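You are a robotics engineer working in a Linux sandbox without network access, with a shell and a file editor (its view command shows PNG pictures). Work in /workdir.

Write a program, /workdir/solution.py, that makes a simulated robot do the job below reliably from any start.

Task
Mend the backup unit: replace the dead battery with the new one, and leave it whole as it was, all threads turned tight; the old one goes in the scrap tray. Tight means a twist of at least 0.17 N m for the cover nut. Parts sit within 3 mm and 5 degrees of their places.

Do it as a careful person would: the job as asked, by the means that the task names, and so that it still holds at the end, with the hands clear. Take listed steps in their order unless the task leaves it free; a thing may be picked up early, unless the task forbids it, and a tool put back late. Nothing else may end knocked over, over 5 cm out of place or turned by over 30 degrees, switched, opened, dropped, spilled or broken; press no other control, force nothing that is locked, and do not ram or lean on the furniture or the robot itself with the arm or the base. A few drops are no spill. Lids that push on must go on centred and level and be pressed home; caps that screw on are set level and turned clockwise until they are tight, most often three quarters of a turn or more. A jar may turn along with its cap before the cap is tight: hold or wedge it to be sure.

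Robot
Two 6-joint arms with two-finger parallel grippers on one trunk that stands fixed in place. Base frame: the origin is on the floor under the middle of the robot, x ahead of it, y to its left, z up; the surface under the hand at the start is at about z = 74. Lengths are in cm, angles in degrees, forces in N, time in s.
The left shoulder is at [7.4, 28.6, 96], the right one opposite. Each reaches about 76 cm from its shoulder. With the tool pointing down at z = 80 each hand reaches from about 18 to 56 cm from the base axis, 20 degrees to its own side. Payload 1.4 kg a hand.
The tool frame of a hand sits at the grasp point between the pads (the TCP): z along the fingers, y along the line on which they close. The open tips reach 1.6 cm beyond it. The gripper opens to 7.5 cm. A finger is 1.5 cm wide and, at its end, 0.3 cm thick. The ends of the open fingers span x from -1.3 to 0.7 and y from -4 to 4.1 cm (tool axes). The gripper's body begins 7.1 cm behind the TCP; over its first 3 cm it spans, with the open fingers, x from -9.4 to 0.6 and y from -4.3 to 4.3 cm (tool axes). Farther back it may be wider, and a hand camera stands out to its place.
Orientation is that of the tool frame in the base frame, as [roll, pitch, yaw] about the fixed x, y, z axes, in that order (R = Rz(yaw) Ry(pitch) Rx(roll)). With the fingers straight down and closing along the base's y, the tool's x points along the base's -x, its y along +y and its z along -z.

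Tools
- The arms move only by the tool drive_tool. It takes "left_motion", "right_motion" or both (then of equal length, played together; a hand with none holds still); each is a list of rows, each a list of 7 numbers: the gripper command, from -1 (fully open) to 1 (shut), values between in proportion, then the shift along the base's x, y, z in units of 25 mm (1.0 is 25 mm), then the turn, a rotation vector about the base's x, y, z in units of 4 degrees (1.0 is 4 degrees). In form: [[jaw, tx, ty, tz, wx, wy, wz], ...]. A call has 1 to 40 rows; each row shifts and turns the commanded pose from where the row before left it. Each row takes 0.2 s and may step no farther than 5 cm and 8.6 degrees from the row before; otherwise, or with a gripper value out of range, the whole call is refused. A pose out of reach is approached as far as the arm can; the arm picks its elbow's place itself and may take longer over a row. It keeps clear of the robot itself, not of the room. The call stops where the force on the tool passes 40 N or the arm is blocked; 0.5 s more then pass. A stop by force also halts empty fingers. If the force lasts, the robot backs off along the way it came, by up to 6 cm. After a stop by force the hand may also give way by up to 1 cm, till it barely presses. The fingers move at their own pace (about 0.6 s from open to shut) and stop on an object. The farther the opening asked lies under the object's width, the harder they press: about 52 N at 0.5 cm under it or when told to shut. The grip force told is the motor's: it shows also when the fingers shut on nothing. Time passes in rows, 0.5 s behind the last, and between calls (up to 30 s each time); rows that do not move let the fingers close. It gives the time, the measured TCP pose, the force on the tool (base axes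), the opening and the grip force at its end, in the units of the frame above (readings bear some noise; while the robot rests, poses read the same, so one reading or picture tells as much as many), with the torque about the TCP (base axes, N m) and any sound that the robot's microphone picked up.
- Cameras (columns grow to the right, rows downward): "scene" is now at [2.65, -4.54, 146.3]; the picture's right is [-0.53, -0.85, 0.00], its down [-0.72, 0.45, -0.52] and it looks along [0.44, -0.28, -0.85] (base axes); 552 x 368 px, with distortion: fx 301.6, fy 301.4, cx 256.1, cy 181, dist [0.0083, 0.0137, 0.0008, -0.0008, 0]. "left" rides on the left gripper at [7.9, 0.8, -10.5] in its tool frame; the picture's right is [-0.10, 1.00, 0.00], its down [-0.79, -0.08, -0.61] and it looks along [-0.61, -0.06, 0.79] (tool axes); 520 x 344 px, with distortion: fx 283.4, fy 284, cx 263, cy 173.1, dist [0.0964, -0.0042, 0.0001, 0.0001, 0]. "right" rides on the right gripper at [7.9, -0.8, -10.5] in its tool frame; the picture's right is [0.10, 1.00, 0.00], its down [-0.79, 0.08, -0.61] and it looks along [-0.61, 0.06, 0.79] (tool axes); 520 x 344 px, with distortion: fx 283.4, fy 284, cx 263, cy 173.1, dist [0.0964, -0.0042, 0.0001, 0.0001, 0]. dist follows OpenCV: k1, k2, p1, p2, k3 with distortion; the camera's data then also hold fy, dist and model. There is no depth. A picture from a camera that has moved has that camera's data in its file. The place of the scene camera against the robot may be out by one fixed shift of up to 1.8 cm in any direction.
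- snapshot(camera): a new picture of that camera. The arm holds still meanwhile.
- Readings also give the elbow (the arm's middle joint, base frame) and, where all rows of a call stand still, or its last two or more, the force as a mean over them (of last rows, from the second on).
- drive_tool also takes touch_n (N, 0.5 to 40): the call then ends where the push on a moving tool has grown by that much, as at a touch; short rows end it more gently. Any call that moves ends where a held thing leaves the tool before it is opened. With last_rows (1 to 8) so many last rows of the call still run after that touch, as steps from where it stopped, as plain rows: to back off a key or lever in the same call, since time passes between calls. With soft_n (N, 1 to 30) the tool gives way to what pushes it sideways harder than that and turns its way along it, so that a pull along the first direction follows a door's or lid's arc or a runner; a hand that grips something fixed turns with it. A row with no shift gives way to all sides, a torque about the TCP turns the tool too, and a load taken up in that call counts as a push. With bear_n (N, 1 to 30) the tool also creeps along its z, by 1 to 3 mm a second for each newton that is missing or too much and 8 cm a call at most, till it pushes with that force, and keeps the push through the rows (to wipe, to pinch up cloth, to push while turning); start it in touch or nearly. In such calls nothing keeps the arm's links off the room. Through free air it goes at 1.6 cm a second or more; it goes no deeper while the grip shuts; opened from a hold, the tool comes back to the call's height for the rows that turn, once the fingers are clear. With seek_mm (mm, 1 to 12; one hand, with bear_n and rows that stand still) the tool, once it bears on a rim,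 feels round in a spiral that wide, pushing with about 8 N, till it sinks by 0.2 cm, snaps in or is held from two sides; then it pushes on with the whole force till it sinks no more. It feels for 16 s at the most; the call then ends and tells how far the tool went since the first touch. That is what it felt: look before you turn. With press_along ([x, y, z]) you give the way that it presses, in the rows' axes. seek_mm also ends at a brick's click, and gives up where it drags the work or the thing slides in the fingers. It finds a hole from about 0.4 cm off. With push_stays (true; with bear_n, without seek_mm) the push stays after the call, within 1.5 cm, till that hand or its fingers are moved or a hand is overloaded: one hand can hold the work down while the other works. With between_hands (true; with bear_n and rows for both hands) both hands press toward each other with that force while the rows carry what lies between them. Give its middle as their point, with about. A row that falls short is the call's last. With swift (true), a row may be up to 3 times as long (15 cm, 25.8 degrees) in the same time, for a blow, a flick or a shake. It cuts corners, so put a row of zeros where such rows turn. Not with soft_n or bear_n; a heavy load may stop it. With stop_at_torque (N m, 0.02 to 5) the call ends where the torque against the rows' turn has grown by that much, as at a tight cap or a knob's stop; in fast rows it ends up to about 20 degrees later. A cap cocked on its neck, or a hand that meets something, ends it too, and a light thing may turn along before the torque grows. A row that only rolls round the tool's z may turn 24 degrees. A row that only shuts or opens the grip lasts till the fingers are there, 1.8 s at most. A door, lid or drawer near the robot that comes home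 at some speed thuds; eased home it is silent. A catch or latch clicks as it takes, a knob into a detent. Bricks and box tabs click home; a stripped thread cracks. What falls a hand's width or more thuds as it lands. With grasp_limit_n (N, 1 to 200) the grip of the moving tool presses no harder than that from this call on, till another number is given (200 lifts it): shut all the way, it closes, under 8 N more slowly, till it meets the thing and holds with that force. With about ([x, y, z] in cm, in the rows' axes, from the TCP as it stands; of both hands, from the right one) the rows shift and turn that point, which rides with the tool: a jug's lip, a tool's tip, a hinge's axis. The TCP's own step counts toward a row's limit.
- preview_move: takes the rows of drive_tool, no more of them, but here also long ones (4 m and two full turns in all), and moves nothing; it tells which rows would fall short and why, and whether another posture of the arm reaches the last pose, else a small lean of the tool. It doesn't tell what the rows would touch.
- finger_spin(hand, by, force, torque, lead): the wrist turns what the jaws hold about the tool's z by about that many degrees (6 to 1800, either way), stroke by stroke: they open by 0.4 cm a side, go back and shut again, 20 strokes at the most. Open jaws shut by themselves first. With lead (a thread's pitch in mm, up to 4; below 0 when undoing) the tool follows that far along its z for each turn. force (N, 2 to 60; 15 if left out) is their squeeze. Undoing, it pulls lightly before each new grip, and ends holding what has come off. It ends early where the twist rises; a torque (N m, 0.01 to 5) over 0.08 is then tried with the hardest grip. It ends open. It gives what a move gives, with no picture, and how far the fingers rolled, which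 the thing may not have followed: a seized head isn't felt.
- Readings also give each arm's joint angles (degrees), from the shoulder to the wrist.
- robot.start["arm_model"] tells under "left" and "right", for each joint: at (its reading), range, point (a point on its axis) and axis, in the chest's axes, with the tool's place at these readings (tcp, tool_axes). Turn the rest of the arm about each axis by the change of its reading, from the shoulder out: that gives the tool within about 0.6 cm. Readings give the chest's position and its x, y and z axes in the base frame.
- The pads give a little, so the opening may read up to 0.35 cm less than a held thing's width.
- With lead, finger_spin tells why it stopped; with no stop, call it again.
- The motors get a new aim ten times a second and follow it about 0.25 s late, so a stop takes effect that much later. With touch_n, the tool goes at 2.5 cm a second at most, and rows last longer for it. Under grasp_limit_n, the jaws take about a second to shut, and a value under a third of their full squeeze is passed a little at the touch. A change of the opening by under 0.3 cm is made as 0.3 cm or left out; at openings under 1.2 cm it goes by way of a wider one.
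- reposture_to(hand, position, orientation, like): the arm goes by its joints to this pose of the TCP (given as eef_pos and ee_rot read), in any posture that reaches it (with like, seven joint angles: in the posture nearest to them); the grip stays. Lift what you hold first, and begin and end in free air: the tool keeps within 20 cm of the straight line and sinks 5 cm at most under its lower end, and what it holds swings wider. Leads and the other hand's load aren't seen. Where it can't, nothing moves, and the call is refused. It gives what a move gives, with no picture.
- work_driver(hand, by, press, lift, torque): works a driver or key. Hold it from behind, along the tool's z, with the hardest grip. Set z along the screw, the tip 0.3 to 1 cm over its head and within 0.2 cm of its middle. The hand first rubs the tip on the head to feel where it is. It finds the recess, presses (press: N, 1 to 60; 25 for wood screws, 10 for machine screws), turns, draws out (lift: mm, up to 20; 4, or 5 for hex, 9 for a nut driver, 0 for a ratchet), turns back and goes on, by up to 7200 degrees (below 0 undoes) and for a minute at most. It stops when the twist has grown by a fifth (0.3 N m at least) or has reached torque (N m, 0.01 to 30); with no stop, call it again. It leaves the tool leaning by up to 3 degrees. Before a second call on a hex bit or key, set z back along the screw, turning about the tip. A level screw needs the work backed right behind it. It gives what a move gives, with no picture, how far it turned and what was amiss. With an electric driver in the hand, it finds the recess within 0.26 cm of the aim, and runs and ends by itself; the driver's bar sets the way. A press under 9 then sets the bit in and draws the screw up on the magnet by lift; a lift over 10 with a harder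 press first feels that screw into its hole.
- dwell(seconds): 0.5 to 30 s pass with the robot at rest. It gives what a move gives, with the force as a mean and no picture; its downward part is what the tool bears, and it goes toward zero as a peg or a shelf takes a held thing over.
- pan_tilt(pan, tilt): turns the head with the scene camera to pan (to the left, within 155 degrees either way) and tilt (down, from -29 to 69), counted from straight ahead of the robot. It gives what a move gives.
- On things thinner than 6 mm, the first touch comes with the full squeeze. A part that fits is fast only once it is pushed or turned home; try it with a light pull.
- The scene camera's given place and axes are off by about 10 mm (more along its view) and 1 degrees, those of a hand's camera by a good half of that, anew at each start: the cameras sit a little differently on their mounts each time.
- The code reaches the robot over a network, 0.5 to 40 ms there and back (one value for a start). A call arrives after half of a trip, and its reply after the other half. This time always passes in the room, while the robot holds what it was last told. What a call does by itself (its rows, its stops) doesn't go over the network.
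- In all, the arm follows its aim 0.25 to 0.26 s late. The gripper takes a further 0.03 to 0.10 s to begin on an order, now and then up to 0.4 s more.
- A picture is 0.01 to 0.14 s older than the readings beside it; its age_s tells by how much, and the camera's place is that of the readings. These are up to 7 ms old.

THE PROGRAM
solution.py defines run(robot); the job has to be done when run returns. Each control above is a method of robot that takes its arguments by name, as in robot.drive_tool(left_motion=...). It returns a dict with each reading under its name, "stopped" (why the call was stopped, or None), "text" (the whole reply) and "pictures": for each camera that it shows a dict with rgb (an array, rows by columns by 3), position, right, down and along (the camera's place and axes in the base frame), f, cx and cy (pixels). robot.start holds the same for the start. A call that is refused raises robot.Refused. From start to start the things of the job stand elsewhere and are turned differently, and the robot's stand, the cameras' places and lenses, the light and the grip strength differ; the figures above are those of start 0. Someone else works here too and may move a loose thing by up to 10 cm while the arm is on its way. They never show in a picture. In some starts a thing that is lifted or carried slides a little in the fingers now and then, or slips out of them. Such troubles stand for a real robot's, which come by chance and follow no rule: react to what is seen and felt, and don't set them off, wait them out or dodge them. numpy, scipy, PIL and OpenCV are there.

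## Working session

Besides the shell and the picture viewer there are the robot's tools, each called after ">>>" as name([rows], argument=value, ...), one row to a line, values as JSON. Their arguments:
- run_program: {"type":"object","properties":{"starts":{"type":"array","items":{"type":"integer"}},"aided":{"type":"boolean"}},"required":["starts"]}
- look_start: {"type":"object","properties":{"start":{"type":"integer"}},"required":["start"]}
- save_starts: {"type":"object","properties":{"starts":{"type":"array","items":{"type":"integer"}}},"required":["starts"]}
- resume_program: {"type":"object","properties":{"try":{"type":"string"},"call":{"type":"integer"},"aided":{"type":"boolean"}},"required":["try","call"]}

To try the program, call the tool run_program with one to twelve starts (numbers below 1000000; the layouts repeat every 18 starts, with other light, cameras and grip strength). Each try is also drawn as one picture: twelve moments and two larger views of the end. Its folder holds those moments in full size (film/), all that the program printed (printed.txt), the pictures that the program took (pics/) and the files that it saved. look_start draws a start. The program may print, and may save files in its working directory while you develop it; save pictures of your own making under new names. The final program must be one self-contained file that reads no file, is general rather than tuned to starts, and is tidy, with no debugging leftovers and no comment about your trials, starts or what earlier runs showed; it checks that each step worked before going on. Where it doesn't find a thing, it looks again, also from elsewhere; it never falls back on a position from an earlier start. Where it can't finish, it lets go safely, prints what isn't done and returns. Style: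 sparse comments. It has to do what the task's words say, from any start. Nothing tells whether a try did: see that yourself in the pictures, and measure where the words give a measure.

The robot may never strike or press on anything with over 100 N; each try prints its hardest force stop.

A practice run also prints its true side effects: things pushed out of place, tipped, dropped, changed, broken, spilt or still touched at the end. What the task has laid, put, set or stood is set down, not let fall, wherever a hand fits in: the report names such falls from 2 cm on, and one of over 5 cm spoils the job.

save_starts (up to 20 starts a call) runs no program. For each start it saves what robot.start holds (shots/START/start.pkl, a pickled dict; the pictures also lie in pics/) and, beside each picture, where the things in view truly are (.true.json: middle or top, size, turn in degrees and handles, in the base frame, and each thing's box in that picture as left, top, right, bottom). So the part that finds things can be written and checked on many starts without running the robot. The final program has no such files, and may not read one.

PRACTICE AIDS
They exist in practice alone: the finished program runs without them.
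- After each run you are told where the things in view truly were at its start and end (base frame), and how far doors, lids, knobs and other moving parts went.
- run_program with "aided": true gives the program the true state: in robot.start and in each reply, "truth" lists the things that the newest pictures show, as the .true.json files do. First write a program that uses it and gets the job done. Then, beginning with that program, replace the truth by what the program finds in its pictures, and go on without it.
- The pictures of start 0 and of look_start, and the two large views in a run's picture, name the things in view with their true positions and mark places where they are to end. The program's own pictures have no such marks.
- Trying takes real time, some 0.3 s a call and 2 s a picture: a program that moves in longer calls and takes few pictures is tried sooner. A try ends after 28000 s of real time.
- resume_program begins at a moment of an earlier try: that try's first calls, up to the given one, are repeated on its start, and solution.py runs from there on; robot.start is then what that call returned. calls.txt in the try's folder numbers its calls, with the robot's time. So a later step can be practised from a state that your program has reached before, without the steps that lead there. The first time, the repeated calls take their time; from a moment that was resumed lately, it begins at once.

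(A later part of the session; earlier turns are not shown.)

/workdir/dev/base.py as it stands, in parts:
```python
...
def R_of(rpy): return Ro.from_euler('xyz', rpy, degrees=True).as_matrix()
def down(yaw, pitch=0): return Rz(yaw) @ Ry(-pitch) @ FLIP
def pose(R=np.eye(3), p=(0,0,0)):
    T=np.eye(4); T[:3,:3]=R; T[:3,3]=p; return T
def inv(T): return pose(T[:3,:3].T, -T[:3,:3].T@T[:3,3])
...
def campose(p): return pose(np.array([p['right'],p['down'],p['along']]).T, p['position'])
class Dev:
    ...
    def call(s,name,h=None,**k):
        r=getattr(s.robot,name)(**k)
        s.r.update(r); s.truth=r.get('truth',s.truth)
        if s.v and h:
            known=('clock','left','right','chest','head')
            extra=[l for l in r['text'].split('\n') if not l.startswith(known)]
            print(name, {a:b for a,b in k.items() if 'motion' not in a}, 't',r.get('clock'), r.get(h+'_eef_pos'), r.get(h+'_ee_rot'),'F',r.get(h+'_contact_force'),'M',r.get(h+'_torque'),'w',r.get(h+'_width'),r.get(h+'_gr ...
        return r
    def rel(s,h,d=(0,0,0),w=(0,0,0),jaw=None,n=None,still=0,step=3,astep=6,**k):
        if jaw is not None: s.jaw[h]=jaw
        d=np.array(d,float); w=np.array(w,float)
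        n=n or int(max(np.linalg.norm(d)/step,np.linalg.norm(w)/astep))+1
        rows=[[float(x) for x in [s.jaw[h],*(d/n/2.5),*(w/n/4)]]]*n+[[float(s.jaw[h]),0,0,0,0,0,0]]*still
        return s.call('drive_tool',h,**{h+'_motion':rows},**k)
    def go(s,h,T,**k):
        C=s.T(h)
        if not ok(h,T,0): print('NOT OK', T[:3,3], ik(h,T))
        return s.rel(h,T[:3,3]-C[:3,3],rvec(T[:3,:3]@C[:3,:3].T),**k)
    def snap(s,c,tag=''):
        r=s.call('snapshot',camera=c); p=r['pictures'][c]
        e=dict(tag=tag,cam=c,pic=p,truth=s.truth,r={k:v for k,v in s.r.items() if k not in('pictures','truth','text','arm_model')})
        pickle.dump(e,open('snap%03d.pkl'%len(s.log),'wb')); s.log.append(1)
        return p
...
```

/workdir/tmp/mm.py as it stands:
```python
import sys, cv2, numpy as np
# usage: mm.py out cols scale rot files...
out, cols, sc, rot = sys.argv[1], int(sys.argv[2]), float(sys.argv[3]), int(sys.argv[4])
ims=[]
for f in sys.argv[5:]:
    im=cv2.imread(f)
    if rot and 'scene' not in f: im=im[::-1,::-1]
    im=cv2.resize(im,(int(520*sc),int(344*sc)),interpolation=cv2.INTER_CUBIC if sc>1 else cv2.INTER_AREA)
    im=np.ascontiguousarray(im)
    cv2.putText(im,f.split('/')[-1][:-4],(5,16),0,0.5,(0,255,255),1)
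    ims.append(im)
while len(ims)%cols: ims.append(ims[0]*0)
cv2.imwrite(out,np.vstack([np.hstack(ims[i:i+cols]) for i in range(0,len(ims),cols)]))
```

```bash
cd /workdir; R=$(ls -d runs/* | tail -1); cat $R/printed.txt | cut -c1-220; python3 tmp/mm.py tmp/a.png 3 1.2 1 $(ls $R/pics/*left.png | tail -n +2)
```

```text
drive_tool {} t 2.0 [36.08, 35.23, 92.97] [179.4, -0.3, 179.7] F [-4.6, -1.2, -0.1] M [0.01, 0.06, -0.03] w 7.49 0.1 []
   tgt [36.54 35.16 92.84] ik [-8.28 17.82 95.43 66.96 90.64 -8.58] [-8.3 17.8 95.5 66.9 90.6 -8.6]
drive_tool {} t 3.3 [38.97, 35.01, 89.71] [-179.9, -0.2, -179.9] F [-4.9, -0.8, -0.2] M [0.04, 0.05, -0.01] w 7.49 0.0 []
   tgt [38.98 34.92 89.68] ik [-7.68 25.4  92.41 62.4  89.93 -7.58] [-7.7 25.4 92.4 62.4 89.9 -7.6]
skip 0 -20 [41.67 34.92 91.15] [-6.17 52.88 50.2  96.81 92.11 -5.8 ]
skip 0 -35 [43.92 34.92 91.6 ] None
drive_tool {} t 5.1 [35.71, 34.91, 88.19] [-179.9, 19.5, -179.7] F [4.1, -0.6, 0.3] M [0.02, 0.09, 0.07] w 7.49 0.1 []
   tgt [35.27 35.04 88.44] ik [ -9.88   2.52 124.73  33.52  86.72  -9.04] [ -9.9   2.5 124.8  33.5  86.7  -9. ]
drive_tool {} t 7.7 [39.22, 33.09, 89.94] [-179.2, 1.2, -140.3] F [-4.0, 0.1, -0.9] M [-0.05, -0.08, -0.02] w 7.49 0.0 []
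   tgt [39.24 33.18 89.68] ik [-9.19 22.4  95.94 60.21 89.92 30.5 ] [-9.2 22.4 96.  60.2 89.9 30.5]
drive_tool {} t 10.1 [40.71, 32.01, 89.42] [179.6, -0.3, -100.4] F [1.5, 0.2, -0.2] M [0.04, -0.02, -0.05] w 7.49 0.2 []
   tgt [40.55 32.01 89.68] ik [-10.19  22.33  97.52  60.62  89.86  69.41] [-10.2  22.3  97.5  60.7  89.9  69.4]
drive_tool {} t 12.1 [41.68, 31.89, 89.46] [179.5, 0.0, -74.7] F [4.1, 0.6, 0.0] M [0.0, 0.01, -0.03] w 7.49 0.1 []
   tgt [41.65 31.83 89.68] ik [-10.1   20.21 100.34  59.95  89.95  95.2 ] [-10.1  20.2 100.3  60.   89.9  95.2]
drive_tool {} t 14.1 [40.76, 35.23, 91.65] [-179.3, -24.2, -89.6] F [-3.7, -1.6, -0.2] M [0.05, 0.02, 0.02] w 7.49 0.1 []
   tgt [40.98 35.3  91.37] ik [-24.97  29.47  89.65  70.79  67.8   63.63] [-25.   29.5  89.6  70.8  67.8  63.6]
drive_tool {} t 19.4 [39.87, 36.34, 89.33] [-179.4, -1.0, 140.2] F [-1.9, 0.7, -0.6] M [-0.04, 0.07, 0.03] w 7.49 0.1 []
   tgt [39.9  36.42 89.68] ik [ -5.28  25.85  92.79  62.49  90.28 -45.07] [ -5.3  25.9  92.8  62.5  90.3 -45.1]
drive_tool {} t 21.8 [41.49, 37.19, 89.66] [179.8, -0.1, 100.1] F [2.0, -0.4, -0.5] M [0.03, 0.0, 0.07] w 7.49 0.0 []
   tgt [41.57 36.97 89.68] ik [ -4.45  22.24  97.05  60.52  90.12 -84.35] [ -4.4  22.3  97.1  60.6  90.1 -84.3]
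drive_tool {} t 23.6 [42.65, 36.81, 89.77] [179.8, 0.2, 80.0] F [3.8, 0.0, -0.3] M [0.02, 0.06, 0.01] w 7.49 0.2 []
   tgt [42.45 36.79 89.68] ik [  -4.06   21.35   97.98   60.52   89.76 -104.06] [  -4.    21.4   98.    60.5   89.8 -104. ]
drive_tool {} t 25.6 [41.86, 33.37, 91.7] [179.3, -24.1, 89.6] F [-3.5, 2.3, -0.2] M [-0.07, -0.01, 0.01] w 7.49 0.1 []
   tgt [42.02 33.5  91.37] ik [ 11.8   24.28  97.03  63.   113.74 -77.84] [ 11.8  24.3  97.   63.  113.8 -77.8]
skip -90 25 [42.26 42.86 88.54] [ -23.67   32.86   83.35   74.4    67.23 -115.82]
skip 0 35 [32.22 35.16 86.46] [-14.27 -15.38 149.44  11.78  81.87 -11.77]
```

View /workdir/tmp/a.png

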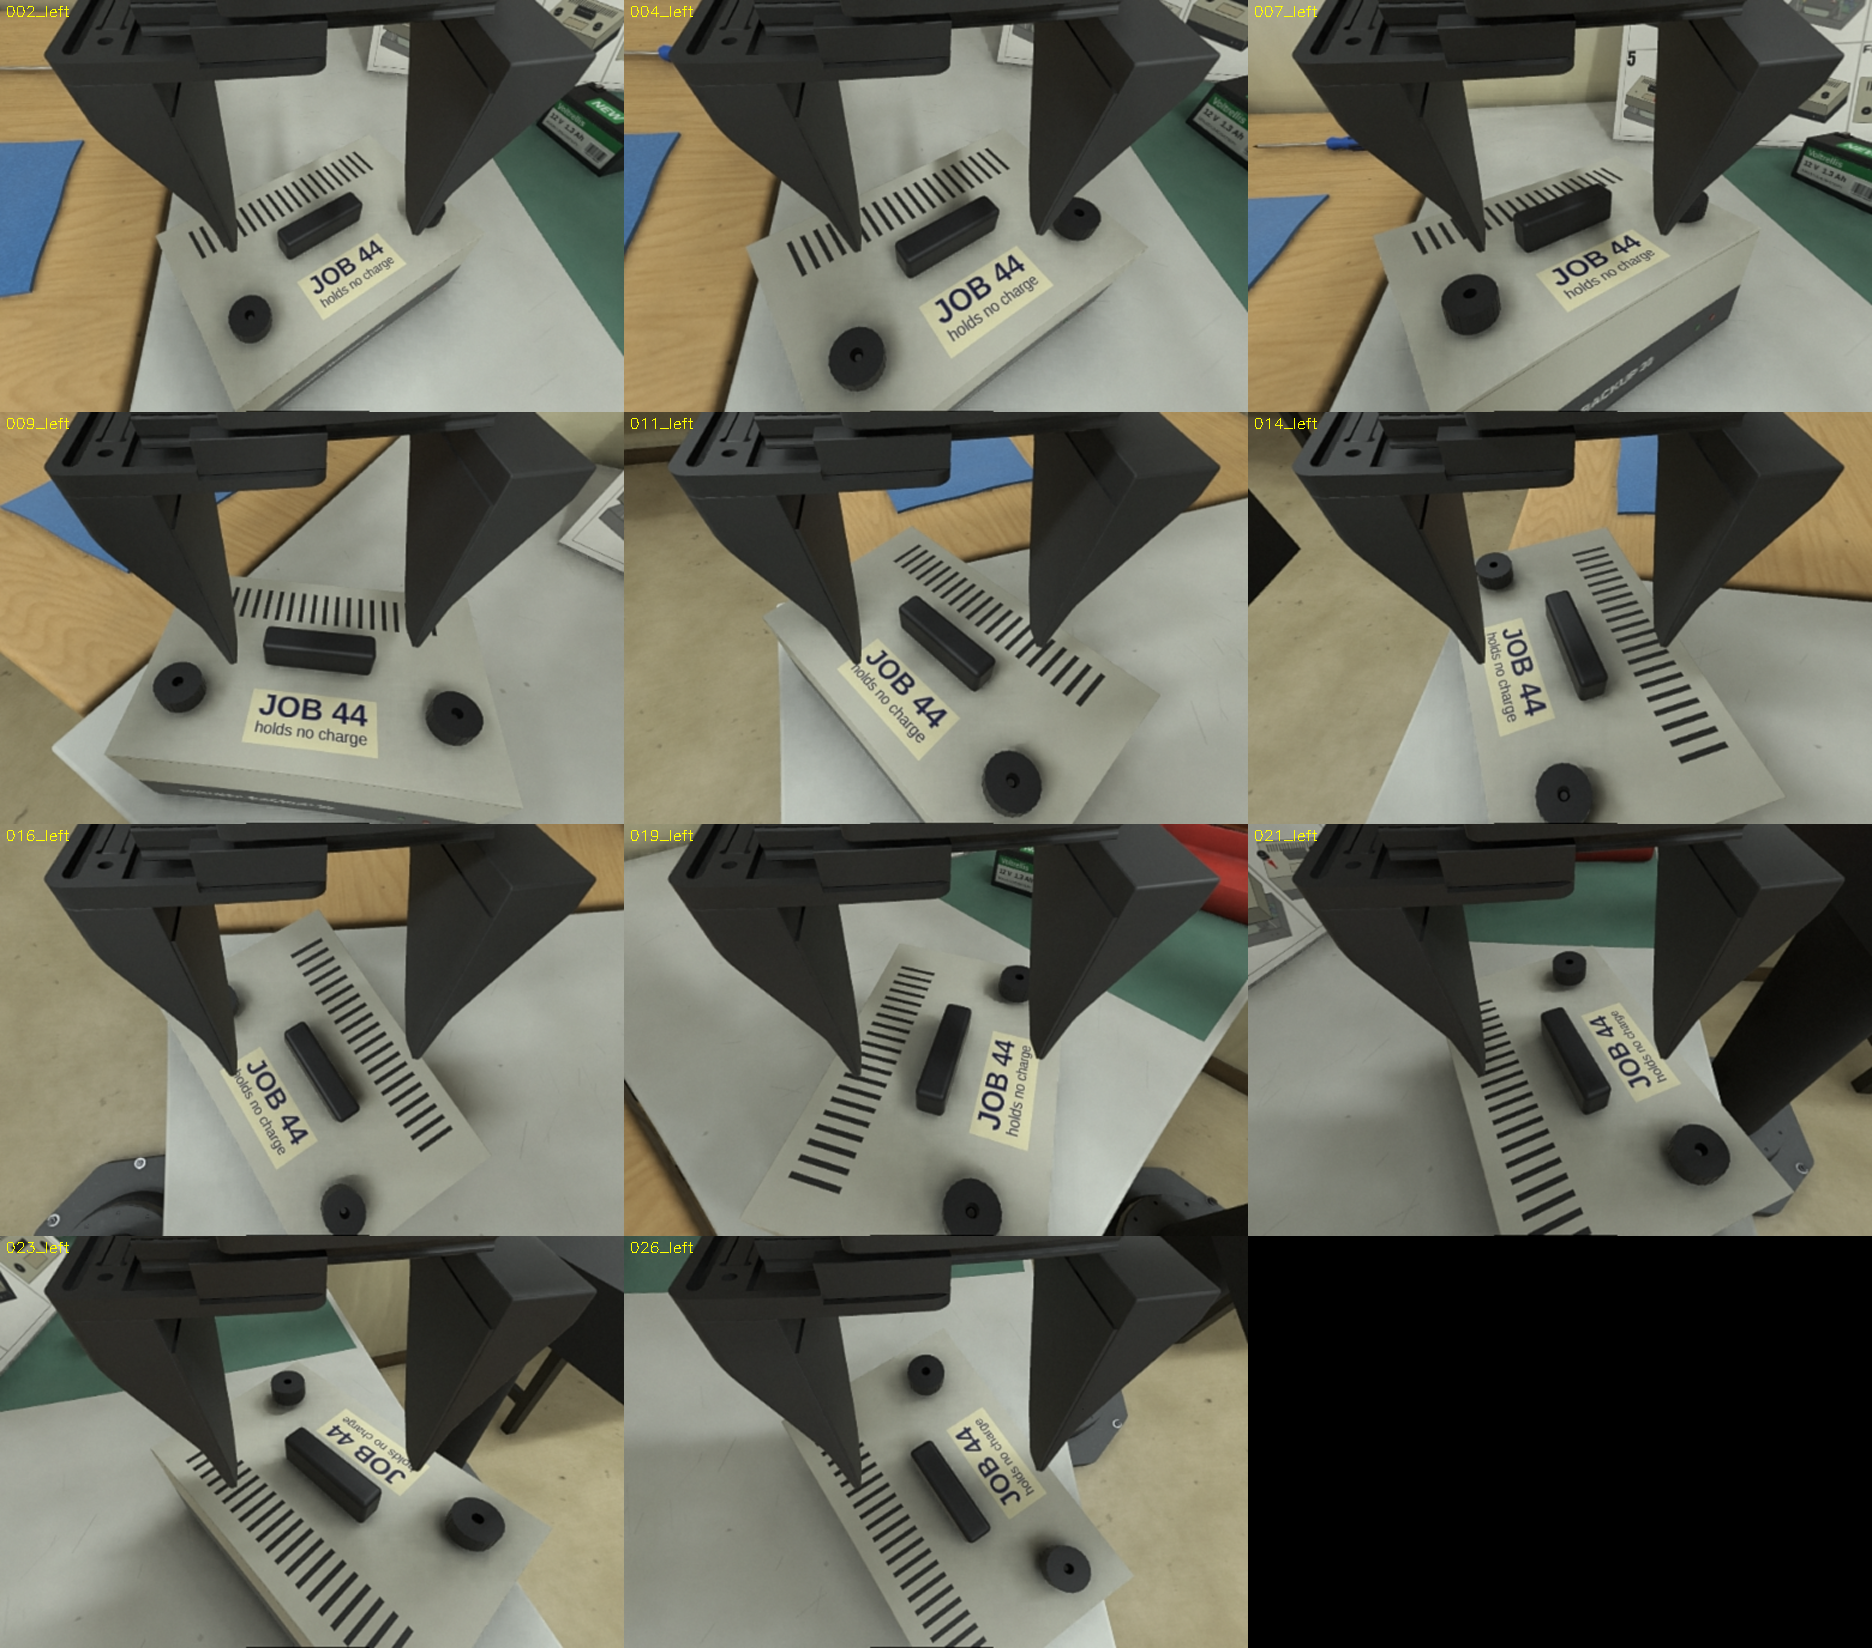

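```bash
cd /workdir; cat > tmp/c.py <<'E'
import sys; sys.path.insert(0,'dev')
from base import *
import cv2
ims=[]
for s in range(18):
    d=pickle.load(open(f'shots/{s}/start.pkl','rb'))
    for h in ['left','right']:
        p=d['pictures'][h]
        T=inv(pose(R_of(d[h+'_ee_rot']),d[h+'_eef_pos']))@campose(p)
        print(s,h,p['f'],p['fy'],p['cx'],p['cy'],list(map(float,p['dist'])),p['model'],T[:3,3],T[:3,2],T[:3,0])
    p=d['pictures']['scene']; print('    scene',p['f'],p['fy'],p['cx'],p['cy'],list(map(float,p['dist'])),p['model'],p['position'])
    ims.append(d['pictures']['left']['rgb'][::-1,::-1,::-1])
cv2.imwrite('tmp/a.png',cv2.resize(np.vstack([np.hstack(ims[i:i+4]) for i in range(0,16,4)]),None,fx=.8,fy=.8,interpolation=cv2.INTER_AREA))
E
python3 tmp/c.py
```

```text
0 left 283.4 284.0 263.0 173.1 [0.0964, -0.0042, 0.0001, 0.0001, 0.0] radial [  7.8    0.81 -10.43] [-0.61 -0.06  0.79] [-0.1  1.   0. ]
0 right 283.4 284.0 263.0 173.1 [0.0964, -0.0042, 0.0001, 0.0001, 0.0] radial [  7.87  -0.65 -10.32] [-0.61  0.06  0.79] [0.1 1.  0. ]
    scene 301.6 301.4 256.1 181.0 [0.0083, 0.0137, 0.0008, -0.0008, 0.0] radial [  2.65  -4.54 146.3 ]
1 left 283.4 284.0 263.0 173.1 [0.0964, -0.0042, 0.0001, 0.0001, 0.0] radial [  7.84   0.78 -10.47] [-0.61 -0.06  0.79] [-0.1  1.   0. ]
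1 right 283.4 284.0 263.0 173.1 [0.0964, -0.0042, 0.0001, 0.0001, 0.0] radial [  7.88  -0.68 -10.41] [-0.61  0.06  0.79] [0.1 1.  0. ]
    scene 242.1 241.9 256.1 181.0 [0.0083, 0.0137, 0.0008, -0.0008, 0.0] radial [  3.6    3.51 146.67]
2 left 283.4 284.0 263.0 173.1 [0.0964, -0.0042, 0.0001, 0.0001, 0.0] radial [  8.04   0.85 -10.44] [-0.61 -0.06  0.79] [-0.1  1.   0. ]
2 right 283.4 284.0 263.0 173.1 [0.0964, -0.0042, 0.0001, 0.0001, 0.0] radial [  8.    -0.82 -10.36] [-0.61  0.06  0.79] [0.1 1.  0. ]
    scene 285.5 285.3 256.1 181.0 [0.0083, 0.0137, 0.0008, -0.0008, 0.0] radial [  3.19   2.16 145.88]
3 left 283.4 284.0 263.0 173.1 [0.0964, -0.0042, 0.0001, 0.0001, 0.0] radial [  7.84   0.68 -10.44] [-0.61 -0.06  0.79] [-0.1  1.   0. ]
3 right 283.4 284.0 263.0 173.1 [0.0964, -0.0042, 0.0001, 0.0001, 0.0] radial [  7.85  -0.73 -10.32] [-0.61  0.06  0.79] [0.1 1.  0. ]
    scene 271.8 271.6 256.1 181.0 [0.0083, 0.0137, 0.0008, -0.0008, 0.0] radial [  4.3    1.09 146.71]
4 left 283.4 284.0 263.0 173.1 [0.0964, -0.0042, 0.0001, 0.0001, 0.0] radial [  8.02   0.86 -10.44] [-0.61 -0.06  0.79] [-0.1  1.  -0. ]
4 right 283.4 284.0 263.0 173.1 [0.0964, -0.0042, 0.0001, 0.0001, 0.0] radial [  8.05  -0.79 -10.37] [-0.61  0.06  0.79] [ 0.1  1.  -0. ]
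    scene 219.2 219.1 256.1 181.0 [0.0083, 0.0137, 0.0008, -0.0008, 0.0] radial [  2.82   3.04 145.82]
5 left 283.4 284.0 263.0 173.1 [0.0964, -0.0042, 0.0001, 0.0001, 0.0] radial [  7.82   0.84 -10.47] [-0.61 -0.06  0.79] [-0.1  1.  -0. ]
5 right 283.4 284.0 263.0 173.1 [0.0964, -0.0042, 0.0001, 0.0001, 0.0] radial [  7.92  -0.69 -10.37] [-0.61  0.06  0.79] [ 0.1  1.  -0. ]
    scene 258.0 257.8 256.1 181.0 [0.0083, 0.0137, 0.0008, -0.0008, 0.0] radial [  4.01   1.54 146.49]
6 left 283.4 284.0 263.0 173.1 [0.0964, -0.0042, 0.0001, 0.0001, 0.0] radial [  8.07   0.83 -10.44] [-0.61 -0.06  0.79] [-0.1  1.   0. ]
6 right 283.4 284.0 263.0 173.1 [0.0964, -0.0042, 0.0001, 0.0001, 0.0] radial [  8.03  -0.87 -10.34] [-0.61  0.06  0.79] [0.1 1.  0. ]
    scene 263.1 262.9 256.1 181.0 [0.0083, 0.0137, 0.0008, -0.0008, 0.0] radial [  4.47  -0.52 146.82]
7 left 283.4 284.0 263.0 173.1 [0.0964, -0.0042, 0.0001, 0.0001, 0.0] radial [  7.81   0.68 -10.44] [-0.61 -0.06  0.79] [-0.1  1.   0. ]
7 right 283.4 284.0 263.0 173.1 [0.0964, -0.0042, 0.0001, 0.0001, 0.0] radial [  7.77  -0.74 -10.34] [-0.61  0.06  0.79] [0.1 1.  0. ]
    scene 298.4 298.1 256.1 181.0 [0.0083, 0.0137, 0.0008, -0.0008, 0.0] radial [  4.34   0.84 146.71]
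8 left 283.4 284.0 263.0 173.1 [0.0964, -0.0042, 0.0001, 0.0001, 0.0] radial [  7.89   0.87 -10.45] [-0.61 -0.06  0.79] [-0.1  1.   0. ]
8 right 283.4 284.0 263.0 173.1 [0.0964, -0.0042, 0.0001, 0.0001, 0.0] radial [  7.99  -0.72 -10.39] [-0.61  0.06  0.79] [0.1 1.  0. ]
    scene 270.2 270.0 256.1 181.0 [0.0083, 0.0137, 0.0008, -0.0008, 0.0] radial [  4.14  -1.07 146.54]
9 left 283.4 284.0 263.0 173.1 [0.0964, -0.0042, 0.0001, 0.0001, 0.0] radial [  8.01   0.71 -10.49] [-0.61 -0.06  0.79] [-0.1  1.   0. ]
9 right 283.4 284.0 263.0 173.1 [0.0964, -0.0042, 0.0001, 0.0001, 0.0] radial [  7.86  -0.89 -10.39] [-0.61  0.06  0.79] [ 0.1  1.  -0. ]
    scene 262.6 262.4 256.1 181.0 [0.0083, 0.0137, 0.0008, -0.0008, 0.0] radial [  4.31   0.26 146.65]
10 left 283.4 284.0 263.0 173.1 [0.0964, -0.0042, 0.0001, 0.0001, 0.0] radial [  7.85   0.71 -10.46] [-0.61 -0.06  0.79] [-0.1  1.  -0. ]
10 right 283.4 284.0 263.0 173.1 [0.0964, -0.0042, 0.0001, 0.0001, 0.0] radial [  7.84  -0.72 -10.39] [-0.61  0.06  0.79] [ 0.1  1.  -0. ]
    scene 236.2 236.0 256.1 181.0 [0.0083, 0.0137, 0.0008, -0.0008, 0.0] radial [  4.84   0.41 147.22]
11 left 283.4 284.0 263.0 173.1 [0.0964, -0.0042, 0.0001, 0.0001, 0.0] radial [  7.79   0.79 -10.46] [-0.61 -0.06  0.79] [-0.1  1.   0. ]
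11 right 283.4 284.0 263.0 173.1 [0.0964, -0.0042, 0.0001, 0.0001, 0.0] radial [  7.93  -0.66 -10.35] [-0.61  0.06  0.79] [ 0.1  1.  -0. ]
    scene 257.8 257.6 256.1 181.0 [0.0083, 0.0137, 0.0008, -0.0008, 0.0] radial [  3.65   1.76 146.2 ]
12 left 283.4 284.0 263.0 173.1 [0.0964, -0.0042, 0.0001, 0.0001, 0.0] radial [  7.85   0.89 -10.47] [-0.61 -0.06  0.79] [-0.1  1.  -0. ]
12 right 283.4 284.0 263.0 173.1 [0.0964, -0.0042, 0.0001, 0.0001, 0.0] radial [  7.97  -0.66 -10.34] [-0.61  0.06  0.79] [ 0.1  1.  -0. ]
    scene 240.8 240.6 256.1 181.0 [0.0083, 0.0137, 0.0008, -0.0008, 0.0] radial [  4.19   0.83 146.57]
13 left 283.4 284.0 263.0 173.1 [0.0964, -0.0042, 0.0001, 0.0001, 0.0] radial [  7.99   0.7  -10.47] [-0.61 -0.06  0.79] [-0.1  1.   0. ]
13 right 283.4 284.0 263.0 173.1 [0.0964, -0.0042, 0.0001, 0.0001, 0.0] radial [  7.88  -0.86 -10.4 ] [-0.61  0.06  0.79] [0.1 1.  0. ]
    scene 227.6 227.4 256.1 181.0 [0.0083, 0.0137, 0.0008, -0.0008, 0.0] radial [  4.06   1.51 146.53]
14 left 283.4 284.0 263.0 173.1 [0.0964, -0.0042, 0.0001, 0.0001, 0.0] radial [  7.84   0.66 -10.46] [-0.61 -0.06  0.79] [-0.1  1.  -0. ]
14 right 283.4 284.0 263.0 173.1 [0.0964, -0.0042, 0.0001, 0.0001, 0.0] radial [  7.79  -0.72 -10.35] [-0.61  0.06  0.79] [ 0.1  1.  -0. ]
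    scene 212.2 212.1 256.1 181.0 [0.0083, 0.0137, 0.0008, -0.0008, 0.0] radial [  4.45   1.42 146.9 ]
15 left 283.4 284.0 263.0 173.1 [0.0964, -0.0042, 0.0001, 0.0001, 0.0] radial [  7.85   0.67 -10.43] [-0.61 -0.06  0.79] [-0.1  1.  -0. ]
15 right 283.4 284.0 263.0 173.1 [0.0964, -0.0042, 0.0001, 0.0001, 0.0] radial [  7.79  -0.81 -10.38] [-0.61  0.06  0.79] [ 0.1  1.  -0. ]
    scene 212.8 212.6 256.1 181.0 [0.0083, 0.0137, 0.0008, -0.0008, 0.0] radial [  4.71   4.18 148.17]
16 left 283.4 284.0 263.0 173.1 [0.0964, -0.0042, 0.0001, 0.0001, 0.0] radial [  7.89   0.85 -10.46] [-0.61 -0.06  0.79] [-0.1  1.   0. ]
16 right 283.4 284.0 263.0 173.1 [0.0964, -0.0042, 0.0001, 0.0001, 0.0] radial [  7.96  -0.68 -10.39] [-0.61  0.06  0.79] [0.1 1.  0. ]
    scene 263.3 263.1 256.1 181.0 [0.0083, 0.0137, 0.0008, -0.0008, 0.0] radial [  4.05   1.55 146.52]
17 left 283.4 284.0 263.0 173.1 [0.0964, -0.0042, 0.0001, 0.0001, 0.0] radial [  7.89   0.94 -10.43] [-0.61 -0.06  0.79] [-0.1  1.   0. ]
17 right 283.4 284.0 263.0 173.1 [0.0964, -0.0042, 0.0001, 0.0001, 0.0] radial [  8.01  -0.69 -10.33] [-0.61  0.06  0.79] [0.1 1.  0. ]
    scene 257.4 257.2 256.1 181.0 [0.0083, 0.0137, 0.0008, -0.0008, 0.0] radial [  4.57   0.68 146.94]
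```

View /workdir/tmp/a.png

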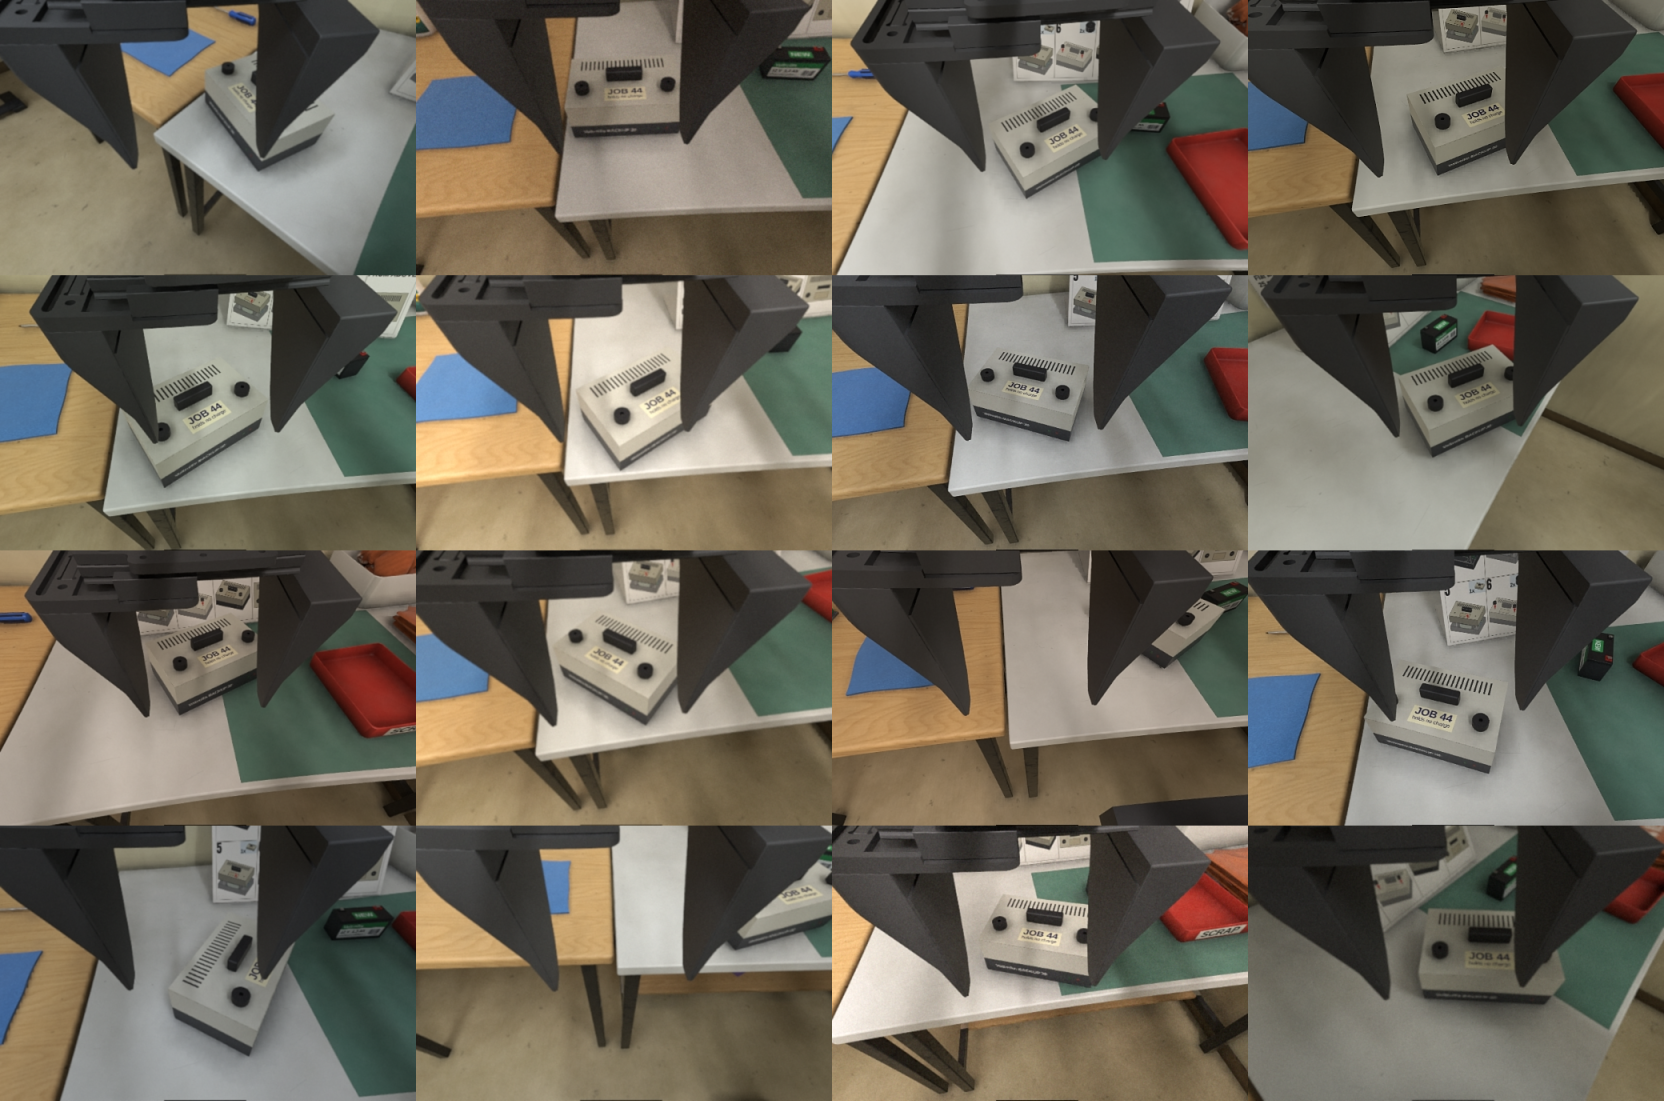

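```bash
cd /workdir; cat > solution.py <<'E'
import sys; sys.path.insert(0,'/workdir/dev')
from base import *
def run(robot):
    D=Dev(robot); h='left'
    nut=np.array([42.0,26.6,84.6]); R=down(30)
    D.go(h,pose(R,nut+[0,0,5]),still=2)
    for w in (7.5,5,2.5,0):
        D.rel(h,jaw=1-2*w/7.5,still=4); D.snap(h,f'w{w}')
    D.rel(h,jaw=1-2*4/7.5,still=4)
    D.go(h,pose(R,nut+[0,0,2]),still=2); D.snap(h)
    D.go(h,pose(R,nut+[0,0,1]),still=2); D.snap(h)
    D.rel(h,(0,0,-3),n=12,touch_n=4); D.snap(h)
    D.rel(h,(0,0,0),still=3)
    D.rel(h,(0,0,.2),still=3); D.snap(h)
    D.rel(h,jaw=1,still=6,grasp_limit_n=15); D.snap(h)
    D.call('finger_spin',h,hand=h,by=-360,force=25,lead=-1); D.snap(h)
    print(D.r['text'])
    print(D.truth)
E
```

```text
(no output)
```

>>> run_program(starts=[4], aided=true)

```text
start 4: the program ran to its end; ended at 92 s after 23 calls; force stops 0; side effects: ups cover is still touched; picture: runs/005_start4/film.png
truly, at the start (base frame, cm): backup unit case middle [41.5, 34.4, 78.9], turned -62.0 degrees; new battery middle [56.4, 0.7, 76.8], turned -168.0 degrees; backup unit cover middle [41.5, 34.4, 81.5], turned -62.0 degrees; cover nut middle [35.4, 39.4, 83.6], turned -62.0 degrees; cover nut middle [42.0, 26.6, 83.6], turned -62.0 degrees; scrap tray top [40.5, -16.5, 74.4], turned -88.0 degrees; scrap tray middle [40.5, -16.5, 75.7], turned -88.0 degrees; folded orange t-shirt middle [50.7, -47.7, 76.9], turned -89.0 degrees; folded orange t-shirt middle [52.5, -48.4, 74.9], turned -91.0 degrees
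truly, at the end (base frame, cm): backup unit case middle [41.5, 34.4, 78.9], turned -62.0 degrees; new battery middle [56.4, 0.7, 76.8], turned -168.0 degrees; backup unit cover middle [41.5, 34.4, 81.5], turned -62.0 degrees; cover nut middle [35.4, 39.4, 83.6], turned -62.0 degrees; cover nut middle [42.1, 26.6, 83.6], turned -23.0 degrees; scrap tray top [40.5, -16.5, 74.4], turned -88.0 degrees; scrap tray middle [40.5, -16.5, 75.7], turned -88.0 degrees; folded orange t-shirt middle [50.7, -47.7, 76.9], turned -89.0 degrees; folded orange t-shirt middle [52.5, -48.4, 74.9], turned -91.0 degrees
.0, -150.2] F [-5.3, 0.0, -0.9] M [0.06, 0.03, -0.03] w 2.48 0.1 []
drive_tool {} t 9.2 [41.68, 26.63, 89.74] [179.7, 0.0, -150.2] F [-3.8, 0.4, -0.1] M [0.05, 0.03, -0.06] w 0.0 45.8 []
drive_tool {} t 11.8 [41.67, 26.67, 89.75] [179.6, 0.0, -150.2] F [-1.1, 0.7, 0.1] M [0.0, -0.03, -0.05] w 3.99 0.0 []
drive_tool {} t 13.2 [42.43, 26.64, 87.02] [-179.9, 0.6, -150.1] F [-0.5, 0.5, 1.0] M [0.07, 0.07, 0.02] w 3.99 0.0 []
drive_tool {} t 14.3 [42.06, 26.64, 85.67] [-179.6, 0.5, -149.9] F [0.0, 0.2, 1.9] M [0.06, 0.06, -0.04] w 3.99 0.1 []
drive_tool {'touch_n': 4} t 15.3 [41.84, 26.66, 85.52] [-180.0, -0.1, -150.0] F [-1.3, -0.2, -1.0] M [0.03, -0.01, -0.03] w 3.99 0.0 ["stopped in row 2 (left hand): the force on the tool changed by as much as was asked; the commanded pose now lies on the row's line, as far along as the tool got"]
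drive_tool {} t 16.7 [41.8, 26.61, 85.55] [-179.9, -0.3, -150.0] F [-4.5, -0.7, -1.0] M [0.07, -0.03, 0.0] w 3.99 0.0 []
drive_tool {} t 18.0 [41.82, 26.62, 85.61] [-179.9, -0.3, -150.0] F [-3.3, -0.1, -1.1] M [0.04, -0.03, 0.0] w 3.99 0.1 []
drive_tool {'grasp_limit_n': 15} t 21.2 [41.9, 26.55, 85.81] [-179.8, -0.3, -149.9] F [-0.3, 0.2, -0.8] M [0.01, 0.01, -0.05] w 2.31 16.0 []
finger_spin {'hand': 'left', 'by': -360, 'force': 25, 'lead': -1} t 92.3 [40.38, 25.99, 84.62] [174.0, -1.0, -67.9] F [0.0, 0.3, 7.2] M [0.22, -0.11, 0.05] w 7.46 0.0 ['fingers rolled: -63.0', 'strokes: 4']
taken
[{'name': 'backup unit case', 'centre': [41.5, 34.4, 78.9], 'size': [20.0, 13.0, 9.9], 'yaw': -62.0, 'tilt': 0, 'foot_top_z': [74.0, 83.9]}, {'name': 'new battery', 'centre': [56.4, 0.7, 76.8], 'size': [9.7, 4.3, 5.6], 'yaw': -168.0, 'tilt': 0, 'foot_top_z': [74.0, 79.6]}, {'name': 'backup unit cover', 'centre': [41.5, 34.4, 81.5], 'size': [20.0, 13.0, 7.0], 'yaw': -62.0, 'tilt': 0, 'foot_top_z': [78.0, 85.0]}, {'name': 'cover nut', 'centre': [42.1, 26.6, 83.6], 'size': [2.4, 2.4, 1.6], 'yaw': -23.0, 'tilt': 0, 'foot_top_z': [82.8, 84.4]}, {'name': 'scrap tray', 'top': [40.5, -16.5, 74.4], 'size': [14.4, 18.4], 'yaw': -88.0}, {'name': 'scrap tray', 'centre': [40.5, -16.5, 75.7], 'size': [15.0, 19.0, 3.5], 'yaw': -88.0, 'tilt': 0, 'foot_top_z': [74.0, 77.5]}, {'name': 'folded orange t-shirt', 'centre': [50.7, -47.7, 76.9], 'size': [28.6, 37.2, 2.0], 'yaw': -89.0, 'tilt': 0, 'foot_top_z': [76.0, 77.9]}, {'name': 'folded orange t-shirt', 'centre': [52.5, -48.4, 74.9], 'size': [28.6, 37.2, 2.0], 'yaw': -91.0, 'tilt': 0, 'foot_top_z': [73.6, 76.2]}]
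```

```bash
cd /workdir; R=$(ls -d runs/* | tail -1); cat $R/printed.txt | cut -c1-420; python3 tmp/mm.py tmp/a.png 3 1.2 1 $(ls $R/pics/*left.png | tail -n +2)
```

```text
drive_tool {} t 2.4 [41.55, 26.66, 89.8] [179.7, 0.0, -150.4] F [-4.5, -0.4, 0.4] M [0.01, 0.05, -0.03] w 7.49 0.1 []
drive_tool {} t 3.9 [41.56, 26.66, 89.81] [179.7, 0.0, -150.4] F [-5.1, 0.8, -0.1] M [0.03, 0.06, -0.02] w 7.49 0.0 []
drive_tool {} t 5.7 [41.59, 26.65, 89.76] [179.7, 0.0, -150.1] F [-4.7, 0.4, -0.5] M [0.06, 0.06, -0.02] w 5.0 0.0 []
drive_tool {} t 7.5 [41.67, 26.65, 89.73] [179.7, 0.0, -150.2] F [-5.3, 0.0, -0.9] M [0.06, 0.03, -0.03] w 2.48 0.1 []
drive_tool {} t 9.2 [41.68, 26.63, 89.74] [179.7, 0.0, -150.2] F [-3.8, 0.4, -0.1] M [0.05, 0.03, -0.06] w 0.0 45.8 []
drive_tool {} t 11.8 [41.67, 26.67, 89.75] [179.6, 0.0, -150.2] F [-1.1, 0.7, 0.1] M [0.0, -0.03, -0.05] w 3.99 0.0 []
drive_tool {} t 13.2 [42.43, 26.64, 87.02] [-179.9, 0.6, -150.1] F [-0.5, 0.5, 1.0] M [0.07, 0.07, 0.02] w 3.99 0.0 []
drive_tool {} t 14.3 [42.06, 26.64, 85.67] [-179.6, 0.5, -149.9] F [0.0, 0.2, 1.9] M [0.06, 0.06, -0.04] w 3.99 0.1 []
drive_tool {'touch_n': 4} t 15.3 [41.84, 26.66, 85.52] [-180.0, -0.1, -150.0] F [-1.3, -0.2, -1.0] M [0.03, -0.01, -0.03] w 3.99 0.0 ["stopped in row 2 (left hand): the force on the tool changed by as much as was asked; the commanded pose now lies on the row's line, as far along as the tool got"]
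drive_tool {} t 16.7 [41.8, 26.61, 85.55] [-179.9, -0.3, -150.0] F [-4.5, -0.7, -1.0] M [0.07, -0.03, 0.0] w 3.99 0.0 []
drive_tool {} t 18.0 [41.82, 26.62, 85.61] [-179.9, -0.3, -150.0] F [-3.3, -0.1, -1.1] M [0.04, -0.03, 0.0] w 3.99 0.1 []
drive_tool {'grasp_limit_n': 15} t 21.2 [41.9, 26.55, 85.81] [-179.8, -0.3, -149.9] F [-0.3, 0.2, -0.8] M [0.01, 0.01, -0.05] w 2.31 16.0 []
finger_spin {'hand': 'left', 'by': -360, 'force': 25, 'lead': -1} t 92.3 [40.38, 25.99, 84.62] [174.0, -1.0, -67.9] F [0.0, 0.3, 7.2] M [0.22, -0.11, 0.05] w 7.46 0.0 ['fingers rolled: -63.0', 'strokes: 4']
taken
[{'name': 'backup unit case', 'centre': [41.5, 34.4, 78.9], 'size': [20.0, 13.0, 9.9], 'yaw': -62.0, 'tilt': 0, 'foot_top_z': [74.0, 83.9]}, {'name': 'new battery', 'centre': [56.4, 0.7, 76.8], 'size': [9.7, 4.3, 5.6], 'yaw': -168.0, 'tilt': 0, 'foot_top_z': [74.0, 79.6]}, {'name': 'backup unit cover', 'centre': [41.5, 34.4, 81.5], 'size': [20.0, 13.0, 7.0], 'yaw': -62.0, 'tilt': 0, 'foot_top_z': [78.0, 85.0]}, {'nam
```

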